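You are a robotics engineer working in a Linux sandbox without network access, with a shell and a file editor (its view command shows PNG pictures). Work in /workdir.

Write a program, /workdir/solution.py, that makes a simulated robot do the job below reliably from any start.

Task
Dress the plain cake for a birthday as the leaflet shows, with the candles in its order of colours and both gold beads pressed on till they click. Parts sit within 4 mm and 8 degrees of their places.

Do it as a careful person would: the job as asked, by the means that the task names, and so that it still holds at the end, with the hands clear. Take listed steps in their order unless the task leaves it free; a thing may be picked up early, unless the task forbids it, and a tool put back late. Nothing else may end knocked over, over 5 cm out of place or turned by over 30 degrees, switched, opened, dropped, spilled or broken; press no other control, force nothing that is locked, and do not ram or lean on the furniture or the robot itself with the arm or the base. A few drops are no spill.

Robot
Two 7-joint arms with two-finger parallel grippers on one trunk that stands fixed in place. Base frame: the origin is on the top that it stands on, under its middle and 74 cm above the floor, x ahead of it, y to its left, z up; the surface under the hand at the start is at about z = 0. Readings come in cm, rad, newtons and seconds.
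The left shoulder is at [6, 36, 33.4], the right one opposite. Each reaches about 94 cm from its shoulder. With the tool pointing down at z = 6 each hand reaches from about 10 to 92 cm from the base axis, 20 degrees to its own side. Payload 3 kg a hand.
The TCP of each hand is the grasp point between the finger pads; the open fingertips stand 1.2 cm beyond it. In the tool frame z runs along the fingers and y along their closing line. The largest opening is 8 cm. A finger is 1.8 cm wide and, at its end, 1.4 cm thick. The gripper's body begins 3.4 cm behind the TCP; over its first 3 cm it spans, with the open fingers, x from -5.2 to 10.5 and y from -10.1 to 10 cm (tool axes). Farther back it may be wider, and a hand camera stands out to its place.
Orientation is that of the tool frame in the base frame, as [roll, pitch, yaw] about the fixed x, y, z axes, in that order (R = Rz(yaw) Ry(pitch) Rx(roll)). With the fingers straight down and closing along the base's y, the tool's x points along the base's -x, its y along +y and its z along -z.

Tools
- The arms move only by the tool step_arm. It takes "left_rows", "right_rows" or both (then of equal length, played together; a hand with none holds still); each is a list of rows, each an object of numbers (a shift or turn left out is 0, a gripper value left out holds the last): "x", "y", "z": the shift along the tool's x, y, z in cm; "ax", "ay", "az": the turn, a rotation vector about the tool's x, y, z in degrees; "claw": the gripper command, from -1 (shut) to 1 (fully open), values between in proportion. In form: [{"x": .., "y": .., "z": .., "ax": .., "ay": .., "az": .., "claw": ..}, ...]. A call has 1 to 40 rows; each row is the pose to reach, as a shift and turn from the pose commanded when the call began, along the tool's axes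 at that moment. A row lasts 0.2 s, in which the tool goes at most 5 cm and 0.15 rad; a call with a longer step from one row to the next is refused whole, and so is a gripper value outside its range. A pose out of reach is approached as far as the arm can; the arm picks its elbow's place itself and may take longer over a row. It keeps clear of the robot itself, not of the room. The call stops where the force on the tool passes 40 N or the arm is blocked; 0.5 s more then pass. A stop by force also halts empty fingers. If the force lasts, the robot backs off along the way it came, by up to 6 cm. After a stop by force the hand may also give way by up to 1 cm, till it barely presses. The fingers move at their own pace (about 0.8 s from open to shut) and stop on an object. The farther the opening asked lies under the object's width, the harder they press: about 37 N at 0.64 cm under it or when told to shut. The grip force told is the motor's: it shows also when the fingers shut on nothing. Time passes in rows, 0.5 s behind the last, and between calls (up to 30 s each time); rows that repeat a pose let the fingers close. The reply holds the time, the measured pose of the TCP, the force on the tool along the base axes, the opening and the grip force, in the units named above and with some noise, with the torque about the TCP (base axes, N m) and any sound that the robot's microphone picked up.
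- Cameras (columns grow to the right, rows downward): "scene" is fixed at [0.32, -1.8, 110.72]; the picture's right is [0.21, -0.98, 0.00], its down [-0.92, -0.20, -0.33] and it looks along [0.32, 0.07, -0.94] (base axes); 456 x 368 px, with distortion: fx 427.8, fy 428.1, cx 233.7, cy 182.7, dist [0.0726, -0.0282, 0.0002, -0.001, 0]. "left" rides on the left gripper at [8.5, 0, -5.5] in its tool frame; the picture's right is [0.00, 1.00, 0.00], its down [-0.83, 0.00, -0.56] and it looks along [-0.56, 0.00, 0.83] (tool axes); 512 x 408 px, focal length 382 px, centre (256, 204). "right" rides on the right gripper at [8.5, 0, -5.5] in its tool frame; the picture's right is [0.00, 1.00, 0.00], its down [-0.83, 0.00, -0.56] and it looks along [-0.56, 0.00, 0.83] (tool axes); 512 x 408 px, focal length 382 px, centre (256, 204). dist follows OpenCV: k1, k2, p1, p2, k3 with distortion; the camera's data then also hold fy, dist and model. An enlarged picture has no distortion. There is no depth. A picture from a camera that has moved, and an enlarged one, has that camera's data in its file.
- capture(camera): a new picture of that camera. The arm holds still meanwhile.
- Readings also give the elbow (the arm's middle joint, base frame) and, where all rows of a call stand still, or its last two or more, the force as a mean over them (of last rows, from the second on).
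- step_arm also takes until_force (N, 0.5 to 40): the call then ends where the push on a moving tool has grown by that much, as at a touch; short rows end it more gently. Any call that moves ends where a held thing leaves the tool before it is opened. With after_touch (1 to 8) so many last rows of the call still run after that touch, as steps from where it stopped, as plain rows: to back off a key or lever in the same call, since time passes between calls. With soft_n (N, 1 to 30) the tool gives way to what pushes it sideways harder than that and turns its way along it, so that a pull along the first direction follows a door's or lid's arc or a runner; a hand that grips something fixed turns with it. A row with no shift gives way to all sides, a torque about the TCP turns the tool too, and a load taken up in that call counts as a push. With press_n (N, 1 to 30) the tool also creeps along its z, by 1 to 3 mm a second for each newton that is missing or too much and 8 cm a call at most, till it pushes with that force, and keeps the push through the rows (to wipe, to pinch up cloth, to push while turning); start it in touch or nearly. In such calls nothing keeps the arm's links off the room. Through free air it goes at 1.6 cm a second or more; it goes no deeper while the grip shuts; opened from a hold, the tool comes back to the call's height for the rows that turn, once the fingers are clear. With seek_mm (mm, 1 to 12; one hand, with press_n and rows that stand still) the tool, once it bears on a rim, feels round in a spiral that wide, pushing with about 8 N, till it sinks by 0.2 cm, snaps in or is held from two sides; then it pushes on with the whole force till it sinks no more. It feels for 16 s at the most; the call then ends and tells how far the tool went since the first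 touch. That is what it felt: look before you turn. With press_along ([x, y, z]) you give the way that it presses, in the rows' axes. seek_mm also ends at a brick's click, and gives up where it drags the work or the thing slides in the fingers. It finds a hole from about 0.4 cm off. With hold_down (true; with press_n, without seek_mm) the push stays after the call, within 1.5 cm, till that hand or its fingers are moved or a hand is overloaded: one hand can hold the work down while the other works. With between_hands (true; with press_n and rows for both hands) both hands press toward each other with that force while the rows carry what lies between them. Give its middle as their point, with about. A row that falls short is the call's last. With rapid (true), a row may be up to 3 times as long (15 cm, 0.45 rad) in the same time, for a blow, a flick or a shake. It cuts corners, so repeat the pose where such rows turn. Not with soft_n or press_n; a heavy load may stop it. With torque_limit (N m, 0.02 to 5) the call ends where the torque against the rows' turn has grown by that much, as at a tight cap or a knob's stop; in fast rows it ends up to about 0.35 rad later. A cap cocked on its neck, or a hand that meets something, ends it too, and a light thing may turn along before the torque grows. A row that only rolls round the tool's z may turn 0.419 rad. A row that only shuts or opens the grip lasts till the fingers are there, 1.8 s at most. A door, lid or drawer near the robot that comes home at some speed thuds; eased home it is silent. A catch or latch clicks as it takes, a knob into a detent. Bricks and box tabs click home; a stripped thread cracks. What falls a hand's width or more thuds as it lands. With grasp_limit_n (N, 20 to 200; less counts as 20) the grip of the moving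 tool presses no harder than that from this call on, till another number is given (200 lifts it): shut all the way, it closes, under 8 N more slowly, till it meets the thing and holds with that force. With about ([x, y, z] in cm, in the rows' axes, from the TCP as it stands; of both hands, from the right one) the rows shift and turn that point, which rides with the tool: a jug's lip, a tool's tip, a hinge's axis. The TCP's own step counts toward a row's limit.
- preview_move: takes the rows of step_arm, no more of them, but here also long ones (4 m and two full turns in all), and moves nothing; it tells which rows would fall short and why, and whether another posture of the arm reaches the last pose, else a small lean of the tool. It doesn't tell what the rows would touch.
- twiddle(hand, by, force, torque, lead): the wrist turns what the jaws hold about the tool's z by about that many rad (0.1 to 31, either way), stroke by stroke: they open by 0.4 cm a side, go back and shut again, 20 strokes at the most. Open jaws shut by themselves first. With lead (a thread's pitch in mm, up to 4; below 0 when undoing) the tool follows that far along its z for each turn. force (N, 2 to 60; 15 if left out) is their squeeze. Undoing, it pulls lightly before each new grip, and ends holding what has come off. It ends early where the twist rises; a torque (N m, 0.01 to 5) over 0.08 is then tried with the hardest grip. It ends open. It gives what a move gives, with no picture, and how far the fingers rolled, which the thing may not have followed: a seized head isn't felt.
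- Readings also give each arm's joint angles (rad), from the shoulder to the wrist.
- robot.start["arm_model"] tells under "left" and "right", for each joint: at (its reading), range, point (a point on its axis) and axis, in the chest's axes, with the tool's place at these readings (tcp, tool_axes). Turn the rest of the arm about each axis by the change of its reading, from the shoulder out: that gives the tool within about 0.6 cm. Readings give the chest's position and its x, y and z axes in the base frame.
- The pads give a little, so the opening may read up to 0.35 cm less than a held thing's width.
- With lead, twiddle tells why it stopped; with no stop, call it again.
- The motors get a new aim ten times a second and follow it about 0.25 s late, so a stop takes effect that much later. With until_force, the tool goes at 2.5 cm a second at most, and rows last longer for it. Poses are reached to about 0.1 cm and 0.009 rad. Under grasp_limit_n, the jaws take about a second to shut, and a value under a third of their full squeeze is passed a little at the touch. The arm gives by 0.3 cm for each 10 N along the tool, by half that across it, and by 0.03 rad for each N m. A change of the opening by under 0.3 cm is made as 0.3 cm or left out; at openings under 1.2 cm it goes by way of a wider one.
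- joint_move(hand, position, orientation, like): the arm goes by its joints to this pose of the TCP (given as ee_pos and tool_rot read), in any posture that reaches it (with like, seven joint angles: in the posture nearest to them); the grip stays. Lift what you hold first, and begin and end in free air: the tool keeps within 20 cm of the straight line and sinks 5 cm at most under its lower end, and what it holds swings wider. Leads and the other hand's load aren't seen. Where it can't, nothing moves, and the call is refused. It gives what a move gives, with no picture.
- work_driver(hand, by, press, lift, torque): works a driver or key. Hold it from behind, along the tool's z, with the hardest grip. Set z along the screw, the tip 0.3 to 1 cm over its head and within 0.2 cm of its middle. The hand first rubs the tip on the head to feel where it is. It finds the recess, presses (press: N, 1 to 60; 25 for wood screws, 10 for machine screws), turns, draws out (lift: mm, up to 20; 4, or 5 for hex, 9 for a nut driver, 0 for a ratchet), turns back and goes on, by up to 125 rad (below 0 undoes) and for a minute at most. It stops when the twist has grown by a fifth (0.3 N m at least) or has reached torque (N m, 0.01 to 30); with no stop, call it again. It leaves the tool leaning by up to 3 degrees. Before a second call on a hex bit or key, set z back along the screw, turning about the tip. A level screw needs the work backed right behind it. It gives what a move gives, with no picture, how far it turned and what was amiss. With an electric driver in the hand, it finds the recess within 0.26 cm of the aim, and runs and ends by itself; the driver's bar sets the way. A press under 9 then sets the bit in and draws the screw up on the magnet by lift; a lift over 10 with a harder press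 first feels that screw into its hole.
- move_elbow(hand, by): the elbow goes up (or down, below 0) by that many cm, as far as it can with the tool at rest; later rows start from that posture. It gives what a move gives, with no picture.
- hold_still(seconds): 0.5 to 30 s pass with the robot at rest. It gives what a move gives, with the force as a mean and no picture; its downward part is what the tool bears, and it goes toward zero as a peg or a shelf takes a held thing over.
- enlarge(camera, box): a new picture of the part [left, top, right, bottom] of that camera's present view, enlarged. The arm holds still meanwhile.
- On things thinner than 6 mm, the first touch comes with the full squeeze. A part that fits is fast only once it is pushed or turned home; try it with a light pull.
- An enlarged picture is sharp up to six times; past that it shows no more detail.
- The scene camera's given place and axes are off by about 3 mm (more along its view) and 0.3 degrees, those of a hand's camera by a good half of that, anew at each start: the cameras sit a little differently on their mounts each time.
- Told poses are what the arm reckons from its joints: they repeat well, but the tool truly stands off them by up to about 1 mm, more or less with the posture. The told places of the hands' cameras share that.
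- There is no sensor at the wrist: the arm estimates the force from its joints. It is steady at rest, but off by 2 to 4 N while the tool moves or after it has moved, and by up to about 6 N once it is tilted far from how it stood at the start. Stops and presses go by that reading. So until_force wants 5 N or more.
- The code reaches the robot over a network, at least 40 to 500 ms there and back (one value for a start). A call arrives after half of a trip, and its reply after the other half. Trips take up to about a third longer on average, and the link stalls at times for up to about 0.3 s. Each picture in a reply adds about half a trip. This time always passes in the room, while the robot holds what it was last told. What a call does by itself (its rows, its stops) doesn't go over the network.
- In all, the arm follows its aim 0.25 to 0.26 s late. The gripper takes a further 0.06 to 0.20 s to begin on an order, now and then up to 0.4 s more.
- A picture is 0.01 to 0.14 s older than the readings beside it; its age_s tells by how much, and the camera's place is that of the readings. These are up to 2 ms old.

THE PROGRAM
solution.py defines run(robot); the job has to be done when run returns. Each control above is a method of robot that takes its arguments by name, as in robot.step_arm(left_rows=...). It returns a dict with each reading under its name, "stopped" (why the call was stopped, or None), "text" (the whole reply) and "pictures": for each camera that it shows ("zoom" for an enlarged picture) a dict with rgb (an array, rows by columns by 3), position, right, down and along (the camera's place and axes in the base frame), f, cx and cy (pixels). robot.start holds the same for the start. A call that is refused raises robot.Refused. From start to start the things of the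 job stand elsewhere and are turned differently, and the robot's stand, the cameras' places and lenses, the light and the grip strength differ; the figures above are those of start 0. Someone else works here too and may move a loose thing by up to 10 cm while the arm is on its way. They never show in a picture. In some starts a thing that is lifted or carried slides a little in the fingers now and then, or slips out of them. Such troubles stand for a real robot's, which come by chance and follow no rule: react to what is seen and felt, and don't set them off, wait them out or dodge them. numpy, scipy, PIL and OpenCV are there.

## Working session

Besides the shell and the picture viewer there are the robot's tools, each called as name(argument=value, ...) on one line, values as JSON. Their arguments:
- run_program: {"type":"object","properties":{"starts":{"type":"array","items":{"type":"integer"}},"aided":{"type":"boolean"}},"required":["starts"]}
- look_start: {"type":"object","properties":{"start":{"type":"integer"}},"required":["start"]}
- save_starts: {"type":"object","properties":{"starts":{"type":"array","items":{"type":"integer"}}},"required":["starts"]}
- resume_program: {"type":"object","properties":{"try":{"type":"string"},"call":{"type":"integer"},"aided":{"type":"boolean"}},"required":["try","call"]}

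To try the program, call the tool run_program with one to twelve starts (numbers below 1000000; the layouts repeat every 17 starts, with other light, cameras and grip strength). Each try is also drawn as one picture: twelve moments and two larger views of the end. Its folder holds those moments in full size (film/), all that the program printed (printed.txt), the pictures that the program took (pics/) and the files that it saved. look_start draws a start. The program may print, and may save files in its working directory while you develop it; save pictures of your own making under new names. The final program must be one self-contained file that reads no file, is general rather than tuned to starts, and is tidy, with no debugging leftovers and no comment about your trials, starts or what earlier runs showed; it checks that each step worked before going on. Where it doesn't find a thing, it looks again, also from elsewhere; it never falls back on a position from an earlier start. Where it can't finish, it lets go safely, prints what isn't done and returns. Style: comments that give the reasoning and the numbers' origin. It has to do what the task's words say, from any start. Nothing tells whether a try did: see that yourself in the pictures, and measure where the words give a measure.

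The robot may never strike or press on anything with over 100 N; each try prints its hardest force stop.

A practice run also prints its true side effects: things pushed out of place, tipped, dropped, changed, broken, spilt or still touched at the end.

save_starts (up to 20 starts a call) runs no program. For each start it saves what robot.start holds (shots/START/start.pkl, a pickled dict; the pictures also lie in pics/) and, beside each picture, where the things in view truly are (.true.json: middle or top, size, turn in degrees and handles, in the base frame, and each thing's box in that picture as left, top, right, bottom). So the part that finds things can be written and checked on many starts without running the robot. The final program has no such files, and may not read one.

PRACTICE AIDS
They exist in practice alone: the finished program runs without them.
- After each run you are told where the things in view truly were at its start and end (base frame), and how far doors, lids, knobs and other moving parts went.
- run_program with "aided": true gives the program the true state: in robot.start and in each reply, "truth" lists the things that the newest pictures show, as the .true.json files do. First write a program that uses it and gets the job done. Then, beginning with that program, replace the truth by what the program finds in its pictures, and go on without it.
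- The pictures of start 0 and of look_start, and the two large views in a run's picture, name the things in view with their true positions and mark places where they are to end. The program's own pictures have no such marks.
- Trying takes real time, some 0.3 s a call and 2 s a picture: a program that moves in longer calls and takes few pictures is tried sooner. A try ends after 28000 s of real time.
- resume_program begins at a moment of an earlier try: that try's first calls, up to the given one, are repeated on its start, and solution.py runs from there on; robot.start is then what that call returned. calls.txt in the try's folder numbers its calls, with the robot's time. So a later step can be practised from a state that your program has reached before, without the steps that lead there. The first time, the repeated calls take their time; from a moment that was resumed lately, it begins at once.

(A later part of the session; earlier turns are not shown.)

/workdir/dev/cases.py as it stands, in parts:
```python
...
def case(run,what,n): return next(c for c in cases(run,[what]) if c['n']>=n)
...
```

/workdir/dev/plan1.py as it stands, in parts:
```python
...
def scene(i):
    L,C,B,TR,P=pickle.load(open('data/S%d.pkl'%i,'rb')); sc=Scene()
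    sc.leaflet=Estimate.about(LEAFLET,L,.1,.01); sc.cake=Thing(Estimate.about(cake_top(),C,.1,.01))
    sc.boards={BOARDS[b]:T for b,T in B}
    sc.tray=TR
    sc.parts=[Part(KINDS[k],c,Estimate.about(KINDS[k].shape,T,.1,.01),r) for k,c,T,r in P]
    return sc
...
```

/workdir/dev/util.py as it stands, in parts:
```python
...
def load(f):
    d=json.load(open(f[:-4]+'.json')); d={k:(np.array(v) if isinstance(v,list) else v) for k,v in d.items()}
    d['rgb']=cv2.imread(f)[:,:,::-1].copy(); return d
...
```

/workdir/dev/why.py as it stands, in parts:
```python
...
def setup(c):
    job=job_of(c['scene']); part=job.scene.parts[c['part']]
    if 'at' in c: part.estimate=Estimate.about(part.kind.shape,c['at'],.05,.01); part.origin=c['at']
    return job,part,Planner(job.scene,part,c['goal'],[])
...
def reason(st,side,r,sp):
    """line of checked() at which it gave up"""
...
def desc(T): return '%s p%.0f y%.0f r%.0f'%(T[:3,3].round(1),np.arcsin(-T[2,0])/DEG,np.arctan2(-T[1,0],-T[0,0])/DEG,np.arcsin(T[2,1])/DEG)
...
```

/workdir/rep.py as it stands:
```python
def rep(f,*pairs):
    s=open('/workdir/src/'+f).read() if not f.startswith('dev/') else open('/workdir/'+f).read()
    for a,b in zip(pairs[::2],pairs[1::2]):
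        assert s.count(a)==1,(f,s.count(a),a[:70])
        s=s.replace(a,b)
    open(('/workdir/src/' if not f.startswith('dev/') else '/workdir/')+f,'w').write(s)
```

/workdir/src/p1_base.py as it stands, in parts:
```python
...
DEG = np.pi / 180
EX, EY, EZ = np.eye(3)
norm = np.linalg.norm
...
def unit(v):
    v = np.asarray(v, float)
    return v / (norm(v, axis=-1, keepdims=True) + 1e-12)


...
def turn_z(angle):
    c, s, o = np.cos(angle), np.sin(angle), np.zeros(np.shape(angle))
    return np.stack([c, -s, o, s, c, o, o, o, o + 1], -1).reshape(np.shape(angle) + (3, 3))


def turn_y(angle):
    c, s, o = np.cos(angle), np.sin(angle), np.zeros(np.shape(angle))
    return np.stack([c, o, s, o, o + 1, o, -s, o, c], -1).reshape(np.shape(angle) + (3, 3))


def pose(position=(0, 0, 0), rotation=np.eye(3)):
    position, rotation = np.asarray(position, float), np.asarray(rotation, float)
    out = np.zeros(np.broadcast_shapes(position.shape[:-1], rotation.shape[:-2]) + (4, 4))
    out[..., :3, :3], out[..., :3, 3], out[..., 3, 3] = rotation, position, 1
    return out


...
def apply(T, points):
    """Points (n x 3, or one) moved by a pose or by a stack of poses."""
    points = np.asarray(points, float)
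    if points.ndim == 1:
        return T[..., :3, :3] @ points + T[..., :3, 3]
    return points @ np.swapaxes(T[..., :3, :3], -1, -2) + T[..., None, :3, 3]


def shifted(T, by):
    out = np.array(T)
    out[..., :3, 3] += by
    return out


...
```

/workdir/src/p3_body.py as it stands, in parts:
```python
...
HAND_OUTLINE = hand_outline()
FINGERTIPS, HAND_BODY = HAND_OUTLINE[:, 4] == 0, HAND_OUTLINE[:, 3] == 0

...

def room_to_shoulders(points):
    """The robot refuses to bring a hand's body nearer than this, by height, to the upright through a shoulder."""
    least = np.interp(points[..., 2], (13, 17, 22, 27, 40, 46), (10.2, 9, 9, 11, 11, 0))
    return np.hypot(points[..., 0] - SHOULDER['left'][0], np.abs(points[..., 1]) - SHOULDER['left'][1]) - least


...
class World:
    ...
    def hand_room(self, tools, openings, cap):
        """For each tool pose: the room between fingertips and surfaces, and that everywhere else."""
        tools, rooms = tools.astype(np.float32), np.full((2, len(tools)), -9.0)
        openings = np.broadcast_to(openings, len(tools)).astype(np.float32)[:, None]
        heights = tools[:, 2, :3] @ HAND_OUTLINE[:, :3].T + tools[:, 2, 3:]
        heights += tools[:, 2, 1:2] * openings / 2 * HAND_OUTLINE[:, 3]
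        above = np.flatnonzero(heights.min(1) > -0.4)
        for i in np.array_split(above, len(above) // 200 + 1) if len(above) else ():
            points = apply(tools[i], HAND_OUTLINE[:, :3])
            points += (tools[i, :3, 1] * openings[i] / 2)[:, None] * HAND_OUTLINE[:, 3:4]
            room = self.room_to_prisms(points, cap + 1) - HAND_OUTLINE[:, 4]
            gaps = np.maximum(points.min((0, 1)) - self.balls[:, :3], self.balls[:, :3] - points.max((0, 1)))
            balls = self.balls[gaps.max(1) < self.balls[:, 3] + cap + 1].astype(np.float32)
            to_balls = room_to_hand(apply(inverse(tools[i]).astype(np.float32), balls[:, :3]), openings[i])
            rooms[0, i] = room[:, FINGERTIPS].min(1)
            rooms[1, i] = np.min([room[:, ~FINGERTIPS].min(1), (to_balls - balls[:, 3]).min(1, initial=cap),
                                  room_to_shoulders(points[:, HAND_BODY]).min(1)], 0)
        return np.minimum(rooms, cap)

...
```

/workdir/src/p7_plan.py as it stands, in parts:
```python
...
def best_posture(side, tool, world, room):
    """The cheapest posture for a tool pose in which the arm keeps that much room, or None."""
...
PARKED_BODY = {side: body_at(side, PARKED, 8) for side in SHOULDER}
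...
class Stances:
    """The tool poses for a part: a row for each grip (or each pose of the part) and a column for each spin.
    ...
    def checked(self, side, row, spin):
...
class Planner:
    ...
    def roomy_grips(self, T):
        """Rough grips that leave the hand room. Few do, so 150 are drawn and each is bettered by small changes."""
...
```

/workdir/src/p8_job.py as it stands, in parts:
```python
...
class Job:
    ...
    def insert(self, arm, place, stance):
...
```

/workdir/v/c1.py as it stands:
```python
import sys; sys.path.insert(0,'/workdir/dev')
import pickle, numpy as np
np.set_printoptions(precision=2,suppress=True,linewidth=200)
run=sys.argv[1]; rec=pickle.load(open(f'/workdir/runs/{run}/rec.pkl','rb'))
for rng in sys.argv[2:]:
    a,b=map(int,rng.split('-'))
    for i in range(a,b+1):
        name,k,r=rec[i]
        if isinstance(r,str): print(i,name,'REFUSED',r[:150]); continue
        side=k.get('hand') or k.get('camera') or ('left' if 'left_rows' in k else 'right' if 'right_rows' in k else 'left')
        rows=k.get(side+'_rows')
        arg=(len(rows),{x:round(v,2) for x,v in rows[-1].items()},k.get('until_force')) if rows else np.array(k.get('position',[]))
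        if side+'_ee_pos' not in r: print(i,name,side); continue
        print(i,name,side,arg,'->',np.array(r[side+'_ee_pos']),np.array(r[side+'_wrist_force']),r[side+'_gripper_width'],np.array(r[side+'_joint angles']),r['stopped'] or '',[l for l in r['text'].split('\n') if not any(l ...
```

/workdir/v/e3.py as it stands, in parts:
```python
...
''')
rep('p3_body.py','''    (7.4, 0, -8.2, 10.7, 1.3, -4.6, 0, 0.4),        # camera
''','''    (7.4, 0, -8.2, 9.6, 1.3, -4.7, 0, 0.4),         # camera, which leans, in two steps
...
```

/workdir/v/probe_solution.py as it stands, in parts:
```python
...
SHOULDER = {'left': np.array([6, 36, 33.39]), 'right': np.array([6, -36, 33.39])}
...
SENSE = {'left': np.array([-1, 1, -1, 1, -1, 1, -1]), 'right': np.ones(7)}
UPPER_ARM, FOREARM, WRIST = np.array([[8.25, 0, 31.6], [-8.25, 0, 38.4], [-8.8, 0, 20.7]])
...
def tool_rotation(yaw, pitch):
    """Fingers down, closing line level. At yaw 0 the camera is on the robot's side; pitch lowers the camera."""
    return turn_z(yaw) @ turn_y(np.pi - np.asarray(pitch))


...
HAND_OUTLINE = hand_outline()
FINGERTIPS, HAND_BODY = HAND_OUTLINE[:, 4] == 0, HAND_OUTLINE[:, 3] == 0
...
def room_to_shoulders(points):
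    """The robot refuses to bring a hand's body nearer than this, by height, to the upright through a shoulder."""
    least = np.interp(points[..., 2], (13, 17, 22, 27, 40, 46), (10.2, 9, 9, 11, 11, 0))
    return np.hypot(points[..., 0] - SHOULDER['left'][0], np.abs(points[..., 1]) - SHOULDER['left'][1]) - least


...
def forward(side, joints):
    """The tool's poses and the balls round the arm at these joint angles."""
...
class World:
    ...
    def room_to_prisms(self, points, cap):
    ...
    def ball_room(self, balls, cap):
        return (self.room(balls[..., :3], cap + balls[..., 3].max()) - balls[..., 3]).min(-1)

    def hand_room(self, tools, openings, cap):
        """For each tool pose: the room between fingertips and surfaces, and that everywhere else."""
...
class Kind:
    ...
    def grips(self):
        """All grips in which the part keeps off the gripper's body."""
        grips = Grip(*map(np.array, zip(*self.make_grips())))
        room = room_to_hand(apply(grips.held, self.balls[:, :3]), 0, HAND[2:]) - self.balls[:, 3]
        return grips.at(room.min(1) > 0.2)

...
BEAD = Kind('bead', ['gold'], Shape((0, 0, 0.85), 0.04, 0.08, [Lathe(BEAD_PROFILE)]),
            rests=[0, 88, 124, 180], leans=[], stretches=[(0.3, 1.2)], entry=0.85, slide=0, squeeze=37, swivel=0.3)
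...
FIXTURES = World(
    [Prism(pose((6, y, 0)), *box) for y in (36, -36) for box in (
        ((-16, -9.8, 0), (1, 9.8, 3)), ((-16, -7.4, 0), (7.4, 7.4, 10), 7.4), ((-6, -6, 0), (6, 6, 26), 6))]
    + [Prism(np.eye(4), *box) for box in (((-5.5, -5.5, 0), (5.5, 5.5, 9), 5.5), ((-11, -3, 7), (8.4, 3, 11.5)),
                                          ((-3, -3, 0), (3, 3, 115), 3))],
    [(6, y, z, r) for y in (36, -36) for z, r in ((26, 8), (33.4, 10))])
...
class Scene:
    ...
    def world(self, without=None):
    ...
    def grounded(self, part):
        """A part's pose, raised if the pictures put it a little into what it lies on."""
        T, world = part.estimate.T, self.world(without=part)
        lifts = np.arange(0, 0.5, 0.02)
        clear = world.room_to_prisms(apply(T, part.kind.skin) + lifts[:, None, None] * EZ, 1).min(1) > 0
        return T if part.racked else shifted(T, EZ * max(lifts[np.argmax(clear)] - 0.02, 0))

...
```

```bash
cd /workdir; cat > v/k4.py <<'E'
import sys; sys.path.insert(0,'/workdir/dev')
from why import *
import re
rows=[]
for f in sorted(glob.glob('runs/03[0-8]*/rec.pkl')):
    rec=pickle.load(open(f,'rb'))
    for k,(name,a,rep) in enumerate(rec):
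        if name=='step_arm' and isinstance(rep,dict) and "would meet the robot's body" in rep['text']:
            side='left' if 'left_rows' in a else 'right'
            q=np.array(rep[side+'_joint angles']); T,b=forward(side,q)
            qq=q*SENSE[side]; upper=pose(SHOULDER[side],turn_z(qq[0])@turn_y(qq[1])@turn_z(qq[2])); fore=upper@pose(UPPER_ARM,turn_y(qq[3])); wr=fore@pose(FOREARM,turn_z(qq[4])@turn_y(qq[5]))
            j7=apply(wr,np.array([-8.8,0,0.]))
            rows.append((f[5:-8],k,side,T,fore[:3,3],wr[:3,3],j7,b,rep[side+'_gripper_width']))
            print(f[5:-8],k,side,desc(T),'elb',fore[:3,3].round(1),'wr',wr[:3,3].round(1),'j7',j7.round(1),'ballroom %.1f'%FIXTURES.ball_room(b,9),'hand',FIXTURES.hand_room(T[None],rows[-1][-1],9).ravel().round(1))
pickle.dump(rows,open('v/k4.pkl','wb'))
E
python3 v/k4.py | cut -c1-200; grep -c . /dev/null; for r in 038_start21:855-865 038_start38:803-812; do python3 v/c1.py ${r%:*} ${r#*:} | grep -v -e enlarge -e hold_still| cut -c1-230; done
```

```text
032_start11 432 right [ 35.8 -58.3  14. ] p-84 y58 r-4 elb [11.9 -4.8 25.6] wr [ 32.6 -38.1  23.4] j7 [ 29.2 -38.7  15.3] ballroom 0.8 hand [9.  7.8]
032_start4 236 left [ 11.3 -25.4  12.9] p30 y-116 r-0 elb [16.3 16.6 57.6] wr [11.  -9.3 28.5] j7 [ 16.  -16.1  30.8] ballroom 3.2 hand [3.9 0.5]
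032_start4 240 left [ 11.1 -25.3  11.9] p30 y-117 r-0 elb [16.6 16.1 57. ] wr [10.8 -9.2 27.5] j7 [ 15.8 -16.1  29.8] ballroom 3.1 hand [3.4 0.5]
032_start4 255 left [ 10.8 -23.6   6.3] p30 y-146 r-0 elb [17.6 14.  54.6] wr [ 13.4 -11.7  25.2] j7 [ 19.4 -18.   24.2] ballroom 5.3 hand [3.2 0.1]
032_start4 276 left [ 10.8 -23.7   6.4] p30 y-148 r0 elb [17.8 14.1 54.6] wr [ 13.6 -11.7  25.3] j7 [ 19.6 -18.1  24.3] ballroom 5.4 hand [3.1 0.1]
032_start4 298 left [ 11.3 -23.1   5.5] p20 y-151 r-0 elb [12.2 12.7 55.4] wr [ 12.3 -12.6  25.4] j7 [ 17.5 -19.7  25. ] ballroom 3.4 hand [ 3.9 -0.4]
032_start4 312 left [ 10.7 -23.6   6.2] p30 y-144 r-0 elb [17.6 14.  54.6] wr [ 12.9 -11.4  25. ] j7 [ 19.1 -17.6  24.2] ballroom 5.5 hand [3.3 0.2]
032_start4 323 left [ 10.6 -25.1  12.4] p29 y-118 r0 elb [20.7 17.4 55.8] wr [15.2 -8.2 26.5] j7 [ 15.3 -16.1  30.4] ballroom 2.9 hand [3.5 0.4]
032_start4 339 left [ 10.8 -23.6   5.3] p30 y-149 r-0 elb [17.6 13.5 54. ] wr [ 13.7 -12.1  24.4] j7 [ 19.7 -18.3  23.3] ballroom 5.2 hand [ 3.1 -0.1]
032_start4 357 left [ 10.9 -23.6   5.4] p30 y-151 r0 elb [17.1 13.4 54.2] wr [ 13.8 -12.3  24.6] j7 [ 19.9 -18.6  23.3] ballroom 4.9 hand [ 3.1 -0.3]
032_start4 376 left [ 10.9 -23.4   5.4] p30 y-152 r-0 elb [18.2 13.7 53.9] wr [ 14.3 -12.   24.5] j7 [ 20.  -18.6  23.3] ballroom 5.4 hand [ 3.2 -0.3]
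032_start4 392 left [ 10.7 -23.5   5.4] p30 y-151 r-0 elb [17.9 13.6 53.9] wr [ 13.9 -12.1  24.5] j7 [ 19.8 -18.6  23.3] ballroom 5.3 hand [ 3.1 -0.5]
032_start4 418 left [ 10.7 -23.7   6.4] p30 y-148 r0 elb [17.9 14.1 54.5] wr [ 13.6 -11.8  25.2] j7 [ 19.5 -18.2  24.3] ballroom 5.3 hand [ 3.  -0.1]
032_start4 897 left [ 11.3 -23.    5.4] p20 y-148 r-0 elb [11.3 12.6 55.5] wr [ 11.7 -12.5  25.3] j7 [ 17.3 -19.3  24.9] ballroom 2.5 hand [4. 0.]
032_start4 912 left [ 11.8 -25.1   8.9] p29 y-125 r1 elb [16.3 14.6 55.8] wr [ 10.9 -10.6  26.1] j7 [ 17.3 -16.7  27. ] ballroom 3.7 hand [3.5 0.3]
032_start4 925 left [ 11.3 -23.    6.4] p20 y-147 r-0 elb [11.5 13.2 56.1] wr [ 11.9 -12.2  26.2] j7 [ 17.2 -19.2  25.9] ballroom 2.7 hand [4.1 0.1]
032_start4 964 left [ 11.4 -22.1   6.9] p10 y-104 r-0 elb [16.4 14.8 56. ] wr [ 14.3 -10.2  25.7] j7 [ 12.3 -18.6  27.3] ballroom 3.1 hand [4.9 0.2]
032_start4 983 left [ 11.2 -22.2   6.8] p10 y-105 r0 elb [16.4 14.7 55.9] wr [ 14.2 -10.4  25.7] j7 [ 12.1 -18.8  27.2] ballroom 3.1 hand [4.8 0.1]
032_start4 1072 left [ 11.4 -22.2   6.8] p10 y-105 r0 elb [16.4 14.7 55.9] wr [ 14.3 -10.3  25.7] j7 [ 12.2 -18.7  27.2] ballroom 3.1 hand [4.8 0.2]
032_start4 1099 left [ 11.2 -22.2   6.7] p10 y-106 r-0 elb [16.  14.6 55.9] wr [ 14.1 -10.2  25.6] j7 [ 12.2 -18.7  27.1] ballroom 3.0 hand [4.8 0.2]
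032_start4 1147 left [ 11.3 -22.2   6.8] p10 y-105 r-0 elb [16.1 14.6 55.9] wr [ 14.1 -10.3  25.7] j7 [ 12.3 -18.8  27.2] ballroom 3.1 hand [4.8 0.1]
036_start4 1495 left [  9.4 -22.8  10.1] p34 y-138 r0 elb [19.8 16.9 56.1] wr [11.7 -8.9 27.7] j7 [ 18.  -15.   27.2] ballroom 4.6 hand [3.  1.5]
036_start4 1510 left [  8.8 -22.3  11.1] p35 y-137 r0 elb [16. 17. 58.] wr [10.  -9.5 29.6] j7 [ 17.3 -14.2  28.2] ballroom 2.4 hand [3.2 2. ]
036_start4 1566 left [  9.5 -22.7   9.3] p31 y-139 r-0 elb [14.4 15.5 57.4] wr [ 10.6 -10.4  28.2] j7 [ 17.5 -15.8  27.1] ballroom 2.7 hand [3.1 1. ]
036_start4 1597 left [  9.  -22.3  10.9] p34 y-137 r1 elb [15.3 16.8 58.1] wr [ 9.9 -9.7 29.5] j7 [ 17.3 -14.1  28. ] ballroom 2.2 hand [3.3 2. ]
036_start4 1612 left [  9.3 -22.3  10.6] p33 y-137 r-0 elb [15.1 16.5 58. ] wr [10.4 -9.8 29.2] j7 [ 17.6 -14.7  27.9] ballroom 2.5 hand [3.3 1.8]
036_start7 403 left [40.4 39.3 14.1] p-19 y-160 r8 elb [ 9.7 41.4 65.4] wr [28.2 47.1 31.2] j7 [33.  40.1 33.3] ballroom 3.4 hand [9. 9.]
038_start0 607 right [29.  48.   4.5] p-30 y-83 r9 elb [19.8 -6.6 29.6] wr [27.6 30.  17.9] j7 [26.5 37.6 22.2] ballroom 4.8 hand [2.7 2.3]
038_start21 251 left [  9.6 -22.8   9.6] p34 y-138 r-0 elb [14.2 15.5 57.5] wr [ 10.8 -10.8  28.6] j7 [ 18.2 -15.2  26.8] ballroom 2.9 hand [3.1 1.5]
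038_start21 265 left [  9.  -22.4  10.5] p34 y-138 r0 elb [14.1 16.3 58.1] wr [ 10.1 -10.2  29.4] j7 [ 17.5 -14.6  27.7] ballroom 2.1 hand [3.  1.6]
038_start21 278 left [  8.8 -22.1  11.1] p35 y-137 r-2 elb [13.5 16.7 58.6] wr [ 10.5 -10.1  30.1] j7 [ 17.9 -14.5  28.1] ballroom 2.2 hand [3.1 1.8]
038_start21 291 left [  9.3 -22.5  10.2] p34 y-138 r0 elb [14.6 16.1 57.8] wr [ 10.3 -10.2  29. ] j7 [ 17.7 -14.6  27.4] ballroom 2.4 hand [3.1 1.7]
038_start21 304 left [  9.3 -22.4  10.1] p33 y-140 r-0 elb [14.3 16.1 57.9] wr [ 10.7 -10.3  29. ] j7 [ 17.9 -15.2  27.5] ballroom 2.7 hand [3.  1.2]
038_start21 826 left [  9.2 -22.7  10.1] p34 y-137 r1 elb [13.2 15.7 58. ] wr [  9.8 -10.7  29.1] j7 [ 17.5 -14.5  27.2] ballroom 1.9 hand [3.1 1.7]
038_start21 843 left [  9.6 -22.9   9.4] p33 y-137 r0 elb [13.4 15.3 57.5] wr [ 10.3 -11.   28.5] j7 [ 17.9 -15.1  26.7] ballroom 2.5 hand [3.1 1.4]
038_start38 243 left [  9.2 -22.4  10.6] p34 y-138 r-0 elb [15.  16.5 58. ] wr [ 10.7 -10.1  29.4] j7 [ 18.  -14.7  27.7] ballroom 2.8 hand [3.1 1.7]
038_start38 259 left [ 11.1 -24.8   3.5] p34 y-117 r0 elb [21.3 12.2 49.7] wr [  7.8 -11.6  21.5] j7 [ 16.2 -14.4  20.7] ballroom 1.6 hand [1.7 0.2]
038_start38 275 left [  9.  -22.3  10.7] p34 y-137 r-1 elb [13.8 16.4 58.3] wr [ 10.6 -10.3  29.7] j7 [ 17.9 -14.7  27.8] ballroom 2.4 hand [3.1 1.7]
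038_start38 291 left [  9.6 -22.6   9.5] p31 y-140 r-0 elb [14.8 15.7 57.4] wr [ 10.8 -10.4  28.3] j7 [ 17.8 -15.6  27.1] ballroom 3.0 hand [3.1 1.1]
038_start38 305 left [  9.8 -22.7   9.7] p33 y-141 r-0 elb [15.8 15.9 57.2] wr [ 11.6 -10.4  28.4] j7 [ 18.5 -15.7  27.1] ballroom 3.8 hand [3.1 1.2]
038_start4 251 left [  9.4 -22.5   9.9] p33 y-140 r-0 elb [15.4 16.1 57.5] wr [ 11.  -10.2  28.7] j7 [ 18.  -15.3  27.3] ballroom 3.2 hand [3.  1.2]
038_start4 264 left [  9.3 -22.2   9.6] p31 y-139 r-0 elb [13.6 15.7 57.9] wr [ 10.4 -10.3  28.6] j7 [ 17.5 -15.3  27.3] ballroom 2.3 hand [3.2 1.2]
038_start4 283 left [  8.8 -22.1  10.8] p34 y-137 r-0 elb [12.8 16.4 58.6] wr [  9.8 -10.1  29.9] j7 [ 17.4 -14.3  28. ] ballroom 1.6 hand [3.1 1.8]
038_start4 296 left [  8.9 -22.3  10.9] p34 y-137 r1 elb [14.8 16.6 58.2] wr [ 9.6 -9.8 29.6] j7 [ 17.2 -14.   27.9] ballroom 1.9 hand [3.2 2. ]
038_start4 309 left [  9.4 -22.5  10. ] p33 y-139 r-0 elb [13.  15.8 58. ] wr [ 10.5 -10.7  29.1] j7 [ 17.8 -15.1  27.4] ballroom 2.3 hand [3.1 1.4]
038_start4 322 left [  8.7 -22.2  11.5] p35 y-136 r0 elb [14.6 17.  58.6] wr [ 9.8 -9.7 30.2] j7 [ 17.3 -13.9  28.4] ballroom 1.8 hand [3.2 2.1]
038_start4 334 left [  8.6 -22.   12. ] p36 y-136 r-0 elb [14.5 17.4 58.9] wr [ 9.9 -9.5 30.7] j7 [ 17.4 -13.7  28.8] ballroom 1.8 hand [3.5 2.3]
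038_start4 872 left [  9.1 -22.3  10.6] p34 y-137 r-1 elb [13.  16.2 58.4] wr [ 10.4 -10.5  29.7] j7 [ 17.9 -14.7  27.8] ballroom 2.1 hand [3.1 1.7]
038_start4 894 left [ 10.  -22.7   9.9] p34 y-142 r-0 elb [10.1 15.1 58.1] wr [ 11.7 -11.7  29.4] j7 [ 19.1 -15.8  27.1] ballroom 1.6 hand [3.1 1.3]
038_start4 908 left [  9.4 -22.6  10.2] p34 y-138 r-0 elb [12.6 15.7 58.1] wr [ 10.7 -10.9  29.3] j7 [ 18.2 -15.   27.3] ballroom 2.4 hand [3.1 1.5]
038_start4 923 left [  9.5 -22.7   9.3] p32 y-138 r-0 elb [12.2 15.1 57.7] wr [ 10.2 -11.1  28.6] j7 [ 17.7 -15.4  26.8] ballroom 2.1 hand [3.1 1.2]
038_start4 937 left [  9.1 -22.4  10.2] p34 y-136 r-1 elb [13.7 16.  58. ] wr [ 10.5 -10.5  29.2] j7 [ 17.9 -14.9  27.4] ballroom 2.4 hand [3.1 1.6]
038_start4 952 left [  9.3 -22.4  10.1] p33 y-139 r0 elb [12.9 15.8 58.1] wr [ 10.4 -10.6  29.2] j7 [ 17.8 -15.1  27.5] ballroom 2.2 hand [3.  1.3]
038_start4 996 left [  8.5 -22.1  11.2] p34 y-136 r-1 elb [13.3 16.7 58.7] wr [ 9.5 -9.9 30.1] j7 [ 17.  -14.2  28.3] ballroom 1.4 hand [3.1 1.8]
038_start4 1018 left [  9.  -22.8   9.5] p34 y-133 r-1 elb [13.7 15.4 57.5] wr [  9.3 -10.7  28.5] j7 [ 17.1 -14.5  26.6] ballroom 1.8 hand [3.  1.6]
038_start4 1038 left [  9.3 -22.6  10.3] p34 y-138 r-0 elb [14.1 16.1 58. ] wr [ 10.6 -10.5  29.3] j7 [ 18.1 -14.8  27.4] ballroom 2.6 hand [3.1 1.6]
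038_start4 1059 left [  9.1 -22.4  10.6] p34 y-138 r0 elb [12.7 16.1 58.4] wr [ 10.2 -10.5  29.7] j7 [ 17.7 -14.8  27.8] ballroom 1.9 hand [3.1 1.6]
038_start4 1081 left [  8.9 -22.3  10.6] p34 y-136 r-0 elb [13.3 16.2 58.3] wr [  9.7 -10.2  29.6] j7 [ 17.3 -14.3  27.7] ballroom 1.7 hand [3.1 1.8]
038_start6 151 right [ 39.  -54.4  23. ] p-30 y131 r-24 elb [ -6.4 -45.5  62.1] wr [ 18.9 -53.3  33.1] j7 [ 25.6 -53.8  38.8] ballroom 1.1 hand [9. 9.]
0
855 joint_move left [ 11.86 -23.7   11.65] -> [ 11.87 -23.71  11.64] [-2.4  0.9 -0.7] 6.0 [ 0.82  0.56  0.74  2.23  0.99 -0.07 -1.58]  []
857 step_arm left (2, {'claw': 0.04}, None) -> [ 11.89 -23.71  11.65] [-2.2  1.  -1.2] 4.28 [ 0.82  0.56  0.75  2.23  0.99 -0.07 -1.58]  ["left joints allow a turn about the tool's z of: [0.698, -0.698]"]
859 step_arm left (4, {'x': 1.4, 'y': -0.07, 'z': 4.45, 'ax': 0.24, 'ay': 0.02, 'az': -0.02}, 10) -> [ 11.28 -24.93   7.16] [-0.5  2.7 -1.6] 4.28 [ 0.82  0.73  0.77  2.15  0.94 -0.17 -1.62]  ["left joints allow a turn about the to
861 step_arm left (4, {'x': 3.09, 'y': 0.03, 'z': 4.57, 'ax': 0.3, 'ay': 0.1, 'az': -0.05}, 10) -> [ 11.28 -24.88   1.64] [-1.2  1.4 -0.2] 4.28 [ 0.78  0.93  0.8   2.1   0.84 -0.26 -1.66]  ["left joints allow a turn about the tool
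862 step_arm left (3, {'claw': -1.0}, None) -> [ 11.27 -24.87   1.64] [-1.1  1.4 -0.2] 1.54 [ 0.78  0.93  0.8   2.1   0.84 -0.26 -1.66]  ["left joints allow a turn about the tool's z of: [0.0, 0.0]"]
863 step_arm left (7, {'x': -3.07, 'y': -0.05, 'z': -4.57, 'ax': 0.0, 'ay': 0.0, 'az': 0.0}, None) -> [ 11.27 -24.88   7.2 ] [-1.5  1.1 -1. ] 1.54 [ 0.82  0.73  0.76  2.16  0.9  -0.15 -1.58]  ["left joints allow a turn about the t
864 step_arm left (4, {'x': -1.39, 'y': 0.01, 'z': -4.49, 'ax': 0.0, 'ay': 0.0, 'az': 0.0}, None) -> [ 11.87 -23.7   11.68] [-1.9  1.1 -1.8] 1.54 [ 0.83  0.55  0.73  2.23  1.   -0.04 -1.59]  ["left joints allow a turn about the to
803 joint_move left [ 12.3  -23.79  11.65] -> [ 12.33 -23.85  11.63] [-0.6 -0.4 -1.5] 1.66 [ 0.91  0.52  0.65  2.21  1.07 -0.02 -1.63]  []
805 step_arm left (2, {'claw': 0.22}, None) -> [ 12.29 -23.78  11.64] [-0.8 -1.1 -0.9] 4.86 [ 0.91  0.52  0.65  2.21  1.07 -0.02 -1.63]  ["left joints allow a turn about the tool's z of: [0.698, -0.698]"]
807 step_arm left (4, {'x': 1.3, 'y': -0.11, 'z': 4.48, 'ax': 0.31, 'ay': -0.02, 'az': -0.13}, 10) -> [ 11.7  -25.     7.19] [-1.3  0.2 -0.8] 4.86 [ 0.88  0.7   0.71  2.13  1.05 -0.12 -1.7 ]  ["left joints allow a turn about the t
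809 step_arm left (4, {'x': 3.02, 'y': 0.07, 'z': 4.58, 'ax': 0.0, 'ay': 0.05, 'az': 0.08}, 10) -> [ 11.68 -25.02   1.69] [-2.4 -1.3  0.5] 4.86 [ 0.8   0.93  0.79  2.07  0.96 -0.26 -1.75]  ["left joints allow a turn about the tool
810 step_arm left (3, {'claw': -1.0}, None) -> [ 11.68 -25.01   1.69] [-2.5 -1.4  0.4] 1.53 [ 0.8   0.93  0.79  2.07  0.96 -0.26 -1.75]  ["left joints allow a turn about the tool's z of: [0.0, 0.0]"]
811 step_arm left (7, {'x': -3.01, 'y': -0.03, 'z': -4.56, 'ax': 0.0, 'ay': 0.0, 'az': 0.0}, None) -> [ 11.71 -25.02   7.17] [-0.2 -0.5 -0.3] 1.53 [ 0.68  0.97  1.01  1.86  1.8  -0.4  -2.67]  ["left joints allow a turn about the t
812 step_arm left (4, {'x': -1.35, 'y': 0.09, 'z': -4.5, 'ax': 0.0, 'ay': 0.0, 'az': 0.0}, None) -> [ 12.37 -23.82  11.67] [-1.  -1.6 -1.4] 1.53 [ 0.59  0.92  1.11  1.88  1.95 -0.46 -2.81]  ["left joints allow a turn about the too
```

```bash
cd /workdir; cat > v/k5.py <<'E'
import sys; sys.path.insert(0,'/workdir/dev')
from why import *
rows=[r for r in pickle.load(open('v/k4.pkl','rb')) if r[2]=='left' and r[3][1,3]<-20]
T=np.array([r[3] for r in rows]); op=np.array([r[-1] for r in rows])
fam=np.array([r[0]>'036' and r[3][2,3]>8 for r in rows]); print(fam.sum(),len(fam),op.round(1))
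# which tool point has the most constant distance to the upright / to a ball on it
from scipy.optimize import least_squares
for name,sel in (('new',fam),('all',fam|True)):
  for mode in ('line','ball'):
    best=[]
    for it in range(60):
        r0=np.random.default_rng(it); x0=np.array([*r0.uniform(-10,10,2),r0.uniform(-20,0),r0.uniform(0,30),12])
        def f(x):
            p=apply(T[sel],x[:3]); d=p-(6,-36,x[3])
            if mode=='line': d[:,2]=np.maximum(d[:,2],0)
            return np.append(norm(d,axis=1)-x[4],0.01*(x-x0*[0,0,0,1,0]-[0,0,-6,0,12]))
        s=least_squares(f,x0,loss='soft_l1',f_scale=0.1); best.append((np.abs(s.fun[:-5]).mean(),s.x))
    best.sort(key=lambda b:b[0]); print(name,mode,[(round(b[0],3),b[1].round(1)) for b in best[:20:7]])
E
python3 v/k5.py
```

```text
34 55 [2.4 2.8 2.8 2.8 2.8 2.8 2.8 2.8 2.8 2.8 2.8 2.8 2.8 2.8 2.8 2.8 2.8 2.8 2.8 2.8 6.4 7.4 6.7 7.2 6.9 6.4 7.4 7.9 6.9 6.9 6.4 6.  6.9 3.3 7.2 6.5 6.  6.6 7.3 7.8 7.3 6.8 7.7 7.7 7.1 5.9 6.5 6.5 7.2
 6.9 7.8 6.9 6.6 6.9 7.5]
new line [(np.float64(0.064), array([ 3.7,  5.7,  0. ,  9.8, 14.7])), (np.float64(0.064), array([ 3.7,  5.7,  0. , 12.1, 14.7])), (np.float64(0.064), array([ 3.7,  5.7,  0. , 18.7, 14.7]))]
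new ball [(np.float64(0.038), array([-3.3,  0.8, -6.3, 22. , 14.8])), (np.float64(0.038), array([-3.2,  0.8, -6.2, 21.7, 14.8])), (np.float64(0.038), array([-2.9,  0.9, -5.9, 21.2, 14.9]))]
all line [(np.float64(0.161), array([ 60. ,  -5.1, -30.1,  23.9,  79.1])), (np.float64(0.161), array([ 60. ,  -5.1, -30.1,  23.9,  79.1])), (np.float64(0.161), array([ 60. ,  -5.1, -30.1,  23.9,  79.1]))]
all ball [(np.float64(0.178), array([18. , -3.7, -9.5, 13.4, 34.1])), (np.float64(0.178), array([18. , -3.7, -9.5, 13.4, 34.1])), (np.float64(0.178), array([18. , -3.7, -9.5, 13.4, 34.1]))]
```

```bash
cd /workdir; cat >> v/k5.py <<'E'
print('with opening')
for sg in (1,-1):
  for mode in ('line','ball'):
    best=[]; sel=fam
    for it in range(40):
        r0=np.random.default_rng(it); x0=np.array([*r0.uniform(-3,3,2),r0.uniform(-5,0),r0.uniform(0,30),12])
        def f(x):
            p=np.array([apply(t,x[:3]+EY*sg*o/2) for t,o in zip(T[sel],op[sel])]); d=p-(6,-36,x[3])
            if mode=='line': d[:,2]=np.maximum(d[:,2],0)
            return np.append(norm(d,axis=1)-x[4],0.01*(x-x0*[0,0,0,1,0]-[0,0,-2,0,12]))
        s=least_squares(f,x0,loss='soft_l1',f_scale=0.1); best.append((np.abs(s.fun[:-5]).mean().round(3),s.x.round(1)))
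    best.sort(key=lambda b:b[0]); print(sg,mode,best[:20:10])
# other anchors: any fixed point / upright, any tool point
for mode in ('line','ball'):
    best=[]
    for it in range(150):
        r0=np.random.default_rng(it); x0=np.array([*r0.uniform(-10,10,2),r0.uniform(-20,0),*r0.uniform(-5,10,1),r0.choice([0,-36]),r0.uniform(0,30),12])
        def f(x):
            d=apply(T[fam],x[:3])-x[3:6]
            if mode=='line': d[:,2]=0
            return np.append(norm(d,axis=1)-x[6],0.02*(x-x0))
        s=least_squares(f,x0,loss='soft_l1',f_scale=0.1); best.append((np.abs(s.fun[:-7]).mean().round(3),s.x.round(1)))
    best.sort(key=lambda b:b[0]); print(mode,*best[:24:4],sep='\n  ')
E
python3 v/k5.py | tail -19
```

```text
with opening
1 line [(np.float64(0.043), array([ 0.8,  1.1,  0.2, 10.7, 12.5])), (np.float64(0.043), array([ 0.6,  1.2,  0.3, 11. , 12.3]))]
1 ball [(np.float64(0.045), array([ 2.3, -0. , -2. , 11.2, 15.2])), (np.float64(0.045), array([ 2.1, -0.1, -2. , 11.5, 15. ]))]
-1 line [(np.float64(0.074), array([ 4.8, 10.6, -0.3,  8.5, 15.7])), (np.float64(0.075), array([ 4.4, 10.6, -0.3, 28.5, 15.4]))]
-1 ball [(np.float64(0.072), array([-2.4,  5.2, -7.1, 24.3, 16.2])), (np.float64(0.072), array([-1.2,  5.9, -6. , 22. , 16. ]))]
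line
  (np.float64(0.045), array([ -5.4,   5. ,   2.8,  11.5, -26.7,  11.5,   4.9]))
  (np.float64(0.045), array([ -3.5,   4.8,   1.6,  13.6, -24.5,  19.4,   5.7]))
  (np.float64(0.045), array([ -5.4,   4.9,   2.8,  11.8, -26.3,  24.5,   5.4]))
  (np.float64(0.045), array([ -9. ,   5.4,   5.4,   9.2, -29.3,  27.1,   5.8]))
  (np.float64(0.045), array([ -5.4,   5. ,   2.9,  11.4, -26.9,   1.1,   4.8]))
  (np.float64(0.046), array([ -3.4,   4.6,   1.3,  13.3, -24.5,  27.5,   5.2]))
ball
  (np.float64(0.039), array([ -3.3,   1.3,  -5.5,   6. , -34.7,  20.2,  12.8]))
  (np.float64(0.043), array([ -3. ,   2.4,  -3.8,   5.1, -35.5,  18. ,  12.6]))
  (np.float64(0.047), array([  4.6,   2.7,  -3.9,   4.8, -34.2,  12.3,  17.5]))
  (np.float64(0.047), array([  7.2,   2.4,  -5.4,   6.1, -32.7,  12.2,  18.5]))
  (np.float64(0.048), array([-7.2,  2.6, -6. , 13.8, -7.9, 13.1, 19.9]))
  (np.float64(0.049), array([-6.8,  2.2, -6.4, 13.9, -8. , 13.5, 19. ]))
```

```bash
cd /workdir; cat > v/k6.py <<'E'
import sys; sys.path.insert(0,'/workdir/dev')
from why import *
def dist(T,op):
    p=apply(T,HAND_OUTLINE[:,:3]+np.outer(HAND_OUTLINE[:,3],EY)*op/2); d=np.hypot(p[:,0]-6,np.abs(p[:,1])-36)
    f=~HAND_BODY; i=np.argmin(np.where(f,d,99)); return d[i],p[i,2],room_to_shoulders(p[HAND_BODY]).min()
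rows=[r for r in pickle.load(open('v/k4.pkl','rb')) if r[2]=='left' and r[3][1,3]<-20]
print('refused',' '.join('%.1f@%.0f/%.1f'%dist(r[3],r[-1]) for r in rows))
ok=[]
for f in sorted(glob.glob('runs/03[0-8]*/rec.pkl')):
    for k,(name,a,rep) in enumerate(pickle.load(open(f,'rb'))):
        if name in('step_arm','joint_move') and isinstance(rep,dict) and "would meet" not in rep['text']:
            for side in SHOULDER:
                T=pose(rep[side+'_ee_pos'],Rotation.from_euler('xyz',rep[side+'_tool_rot']).as_matrix())
                if T[2,3]<20 and np.hypot(T[0,3]-6,abs(T[1,3])-36)<16: ok.append((*dist(T,rep[side+'_gripper_width']),f[5:-8],k,side))
ok.sort(); seen=set()
for o in ok:
    key=(round(o[0],1),round(o[1]))
    if key not in seen and len(seen)<28: seen.add(key); print('%.1f@%.0f/%.1f'%o[:3],*o[3:],end=' | ')
E
python3 v/k6.py
```

```text
refused 10.5@12/0.5 10.5@11/0.5 10.6@6/0.1 10.5@6/0.1 11.1@6/-0.4 10.7@6/0.2 10.4@12/0.4 10.5@5/-0.1 10.5@5/-0.3 10.6@5/-0.3 10.5@5/-0.5 10.4@6/-0.1 11.4@6/0.0 10.9@8/0.3 11.5@7/0.1 13.7@6/0.2 13.6@6/0.1 13.7@6/0.2 13.6@6/0.2 13.6@6/0.1 10.4@10/1.5 10.5@11/2.0 10.5@9/1.0 10.6@10/2.0 10.7@10/1.8 10.5@9/1.5 10.4@10/1.6 10.5@10/1.8 10.5@10/1.7 10.4@10/1.2 10.5@10/1.7 10.5@9/1.4 10.5@10/1.7 11.0@3/0.2 10.5@10/1.7 10.5@9/1.1 10.5@9/1.2 10.4@9/1.2 10.6@9/1.2 10.5@10/1.8 10.5@11/2.0 10.5@9/1.4 10.4@11/2.1 10.5@12/2.3 10.5@10/1.7 10.5@9/1.3 10.5@10/1.5 10.5@9/1.2 10.5@10/1.6 10.4@10/1.3 10.4@11/1.8 10.4@9/1.6 10.5@10/1.6 10.5@10/1.6 10.5@10/1.8
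10.5@12/0.5 032_start4 238 left | 10.5@11/0.5 032_start4 241 left | 10.7@13/2.7 036_start4 307 left | 10.7@12/2.5 036_start4 298 left | 10.8@13/2.8 038_start4 335 left | 10.8@11/2.4 038_start21 824 left | 10.8@12/2.8 036_start4 281 left | 10.9@12/2.8 036_start4 285 left | 10.9@13/2.8 038_start4 323 left | 10.9@7/0.4 038_start21 863 left | 10.9@1/0.2 038_start21 862 left | 10.9@6/-0.0 030_start1 214 left | 10.9@11/2.6 038_start21 827 left | 11.0@12/2.8 036_start4 1579 left | 11.0@13/2.9 036_start4 1511 left | 11.0@1/0.2 038_start38 809 left | 11.0@11/2.8 038_start4 1014 left | 11.0@15/1.4 032_start4 420 left | 11.0@6/0.4 032_start4 273 left | 11.0@7/0.4 038_start38 807 left | 11.1@6/0.4 032_start4 419 left | 11.1@12/2.9 038_start4 281 left | 11.1@11/2.5 038_start21 249 left | 11.2@12/2.8 038_start4 906 left | 11.2@11/2.8 038_start4 1020 left | 11.2@6/0.7 032_start4 252 left | 11.2@13/2.9 036_start4 1506 left | 11.2@17/1.2 032_start4 271 left | 
```

```bash
cd /workdir; cat > v/e41.py <<'E'
import sys; sys.path.insert(0,'/workdir')
from rep import rep
rep('p3_body.py',
'''def room_to_shoulders(points):
    """The robot refuses to bring a hand's body nearer than this, by height, to the upright through a shoulder."""
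    least = np.interp(points[..., 2], (13, 17, 22, 27, 40, 46), (10.2, 9, 9, 11, 11, 0))
''','''def room_to_shoulders(points):
    """For the points of a hand's outline: the robot keeps them this far, by height, off the upright through a shoulder."""
    least = np.interp(points[..., 2], (13, 17, 22, 27, 40, 46), (10.2, 9, 9, 11, 11, 0)) + 0.35 * FINGERS_OF_OUTLINE
''',
"FINGERTIPS, HAND_BODY = HAND_OUTLINE[:, 4] == 0, HAND_OUTLINE[:, 3] == 0","FINGERTIPS, FINGERS_OF_OUTLINE = HAND_OUTLINE[:, 4] == 0, HAND_OUTLINE[:, 3] != 0",
"room_to_shoulders(points[:, HAND_BODY]).min(1)","room_to_shoulders(points).min(1)")
E
python3 v/e41.py; cat > v/g5.py <<'E'
import sys; sys.path.insert(0,'/workdir/dev')
from why import *
c=case('032_start4','picking',994)
job,part,pl=setup(c); T=job.scene.grounded(part); print(part.estimate.centre)
for it in range(int(sys.argv[1])):
    t0=time.time(); grips=pl.roomy_grips(T); picks=Stances(pl.world,BEAD,T,grips,1.5); out=[]
    room=np.min([pl.world.hand_room(picks.tools[:,0],o,2) for o in (grips.opening,grips.width)],(0,1))
    for g in np.argsort(-room)[:8]:
        out.append('%s/%.2f/o%.1f/%s'%(desc(picks.tools[g,0]).split('] ')[1],room[g],grips.opening[g],''.join('-' if np.isinf(picks.costs[s][g,0]) else 'Y' if picks.checked(s,g,0) else 'n' for s in SHOULDER)))
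    print('%.0fs'%(time.time()-t0),(room>0.12).sum(),*out,sep=' | ')
E
timeout 500 python3 v/g5.py 8
```

```text
[ 10.21 -25.27   0.85]
9s | 0 | p34 y-106 r-0/0.04/o6.7/-- | p33 y-104 r0/0.03/o6.8/-- | p35 y-111 r0/0.02/o5.9/-- | p35 y-116 r5/0.02/o2.5/-- | p34 y-121 r-0/0.01/o4.9/-- | p34 y-104 r-0/0.01/o6.5/-- | p34 y-111 r-0/0.01/o2.5/-- | p35 y-114 r-0/0.01/o2.4/--
9s | 1 | p34 y-110 r1/0.13/o3.5/n- | p30 y-125 r0/0.08/o6.8/-- | p33 y-110 r0/0.07/o6.6/-- | p34 y-110 r-0/0.07/o2.4/-- | p33 y-112 r-0/0.05/o2.6/-- | p34 y-112 r0/0.05/o5.2/-- | p31 y-103 r-0/0.04/o6.4/-- | p33 y-116 r-0/0.01/o5.4/--
9s | 0 | p34 y-110 r0/0.08/o4.7/-- | p34 y-109 r-0/0.07/o5.8/-- | p34 y-113 r2/0.07/o2.4/-- | p34 y-105 r1/0.07/o6.7/-- | p35 y-112 r2/0.07/o3.0/-- | p34 y-117 r4/0.05/o2.7/-- | p32 y-109 r-0/0.05/o3.4/-- | p34 y-108 r0/0.04/o2.7/--
9s | 1 | p34 y-113 r0/0.13/o2.4/n- | p34 y-115 r0/0.11/o3.6/-- | p34 y-115 r-0/0.08/o7.8/-- | p35 y-113 r-1/0.06/o7.4/-- | p33 y-109 r-2/0.05/o2.4/-- | p32 y-108 r-0/0.04/o2.5/-- | p34 y-104 r-0/0.03/o5.1/-- | p33 y-103 r0/0.03/o6.8/--
10s | 1 | p34 y-115 r-0/0.16/o7.8/n- | p33 y-108 r-0/0.08/o2.5/-- | p35 y-114 r-1/0.07/o2.8/-- | p33 y-114 r0/0.07/o2.5/-- | p33 y-108 r-0/0.06/o4.6/-- | p32 y-111 r0/0.06/o3.3/-- | p33 y-109 r-1/0.02/o3.1/-- | p34 y-112 r1/0.02/o2.4/--
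10s | 0 | p34 y-116 r0/0.11/o5.1/-- | p34 y-116 r-0/0.10/o2.4/-- | p28 y-128 r-0/0.08/o7.5/-- | p33 y-115 r0/0.07/o2.4/-- | p33 y-115 r-0/0.07/o2.7/-- | p34 y-117 r2/0.07/o2.7/-- | p32 y-109 r-0/0.07/o2.4/-- | p33 y-101 r0/0.05/o5.9/--
10s | 0 | p34 y-114 r-0/0.10/o2.8/-- | p34 y-114 r0/0.09/o5.4/-- | p33 y-110 r-0/0.09/o2.5/-- | p34 y-113 r0/0.09/o2.4/-- | p33 y-115 r0/0.08/o2.5/-- | p35 y-111 r-0/0.05/o2.4/-- | p34 y-113 r-2/0.04/o3.7/-- | p35 y-110 r-0/0.01/o2.4/--
11s | 4 | p32 y-119 r-0/0.15/o7.7/n- | p34 y-105 r-0/0.15/o6.6/n- | p31 y-122 r0/0.12/o7.8/n- | p34 y-108 r-0/0.12/o6.9/n- | p34 y-117 r-1/0.09/o3.5/-- | p34 y-115 r0/0.05/o2.4/-- | p34 y-108 r0/0.05/o4.7/-- | p35 y-110 r-1/0.04/o2.5/--
```

```bash
cd /workdir; cat > v/g6.py <<'E'
import sys; sys.path.insert(0,'/workdir/dev')
from why import *
c=case('032_start4','picking',994)
job,part,pl=setup(c); T=job.scene.grounded(part); w=pl.world
def parts(tool,op):
    p=apply(tool,HAND_OUTLINE[:,:3]+np.outer(HAND_OUTLINE[:,3],EY)*op/2); r=w.room_to_prisms(p,3)-HAND_OUTLINE[:,4]; s=room_to_shoulders(p); i=np.argmin(r); j=np.argmin(s)
    return 'prism %.2f at %s shoulder %.2f at %s'%(r[i],HAND_OUTLINE[i,:3].round(1),s[j],HAND_OUTLINE[j,:3].round(1))
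for it in range(3):
    grips=pl.roomy_grips(T); picks=Stances(w,BEAD,T,grips,1.5)
    room=np.min([w.hand_room(picks.tools[:,0],o,2) for o in (grips.opening,grips.width)],(0,1))
    for g in np.argsort(-room)[:3]:
        t=picks.tools[g,0]; print(desc(t),grips.held[g,:3,3],'o%.1f'%grips.opening[g],parts(t,grips.opening[g]),reason(picks,'left',g,0))
t=pose((11.28,-24.88,1.64),tool_rotation(-113*DEG,34*DEG)); print(parts(t,4.28))
for dz,out in ((2,0),(4,0),(5.5,0),(8,.75),(10,1.35),(12,2)):
    u=shifted(t,EZ*dz+out*unit([5.28,11.1,0])); print(dz,parts(u,4.28),w.hand_room(u[None],4.28,4).ravel(),best_posture('left',u,w+PARKED_BODY['right'],0.5))
E
timeout 500 python3 v/g6.py
```

```text
[ 12.5 -25.3   1.5] p34 y-106 r-0 [ 0.36 -2.16  1.6 ] o6.7 prism 0.04 at [ 9.4  1.3 -4.8] shoulder 0.10 at [-5.2 -1.6 -4.3] not top or |urn Stance(
[ 12.5 -25.2   1.5] p33 y-104 r0 [ 0.29 -2.21  1.63] o6.8 prism 0.03 at [ 0.9 -1.4  1.2] shoulder 0.05 at [-5.2 -1.6 -4.3] not top or |urn Stance(
[ 12.  -25.5   1.8] p35 y-111 r0 [ 0.64 -1.77  1.71] o5.9 prism 0.07 at [ 9.4 -1.3 -4.8] shoulder 0.02 at [-5.2 -1.6 -4.3] self.world.
[ 11.  -24.8   1.7] p34 y-110 r1 [ 0.38 -0.59  1.75] o3.5 prism 0.13 at [ 0.9 -1.4  1.2] shoulder 0.13 at [-5.2  0.  -4.3] not top or |urn Stance(
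[  8.9 -23.3   1.6] p30 y-125 r0 [0.08 2.21 1.79] o6.8 prism 0.09 at [ 0.9 -1.4  1.2] shoulder 0.08 at [-5.2  1.6 -4.3] not top or |urn Stance(
[  8.5 -23.8   1.6] p33 y-110 r0 [0.19 2.09 1.76] o6.6 prism 0.07 at [ 0.9 -1.4  1.2] shoulder 0.13 at [-5.2  1.6 -4.3] low is None
[  9.3 -24.3   1.6] p34 y-110 r0 [0.42 1.15 1.69] o4.7 prism 0.08 at [ 9.4 -1.3 -4.8] shoulder 0.09 at [-5.2  1.6 -4.3] not top or |urn Stance(
[  8.8 -24.1   1.6] p34 y-109 r-0 [0.43 1.71 1.69] o5.8 prism 0.07 at [ 9.4  1.3 -4.8] shoulder 0.08 at [-5.2  1.6 -4.3] not top or |urn Stance(
[ 10.4 -24.7   1.7] p34 y-113 r2 [ 0.46 -0.04  1.74] o2.4 prism 0.08 at [ 9.4 -1.3 -4.8] shoulder 0.07 at [-5.2  0.  -4.3] not top or |urn Stance(
prism 0.14 at [0.9 0.  1.2] shoulder 0.21 at [-5.2  0.  -4.3]
2 prism 1.49 at [-0.9 -1.4  1.2] shoulder 0.21 at [-5.2  0.  -4.3] [1.49 0.21] [ 0.77  0.9   0.84  2.06  1.13 -0.26 -1.92]
4 prism 1.93 at [10.6  1.3 -8.2] shoulder 0.21 at [-5.2  0.  -4.3] [2.61 0.21] [ 0.82  0.8   0.79  2.07  1.25 -0.19 -1.96]
5.5 prism 1.98 at [10.6  1.3 -8.2] shoulder 0.39 at [-5.2  0.  -4.3] [3.6  0.39] [ 0.9   0.71  0.71  2.08  1.32 -0.11 -1.96]
8 prism 2.20 at [ -4.6  -9.5 -17. ] shoulder 1.19 at [-0.9 -0.   1.2] [4.   1.19] [ 0.89  0.61  0.69  2.15  1.21 -0.07 -1.8 ]
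10 prism 2.20 at [ -4.6  -9.5 -17. ] shoulder 1.78 at [-0.9 -0.   1.2] [4.   1.78] [ 0.68  0.6   0.73  2.33 -0.01 -0.12 -0.73]
12 prism 2.20 at [ -4.6  -9.5 -17. ] shoulder 2.47 at [-0.9 -0.   1.2] [4.   2.47] [ 1.06  0.59  0.19  1.86 -2.25 -0.39  1.58]
```

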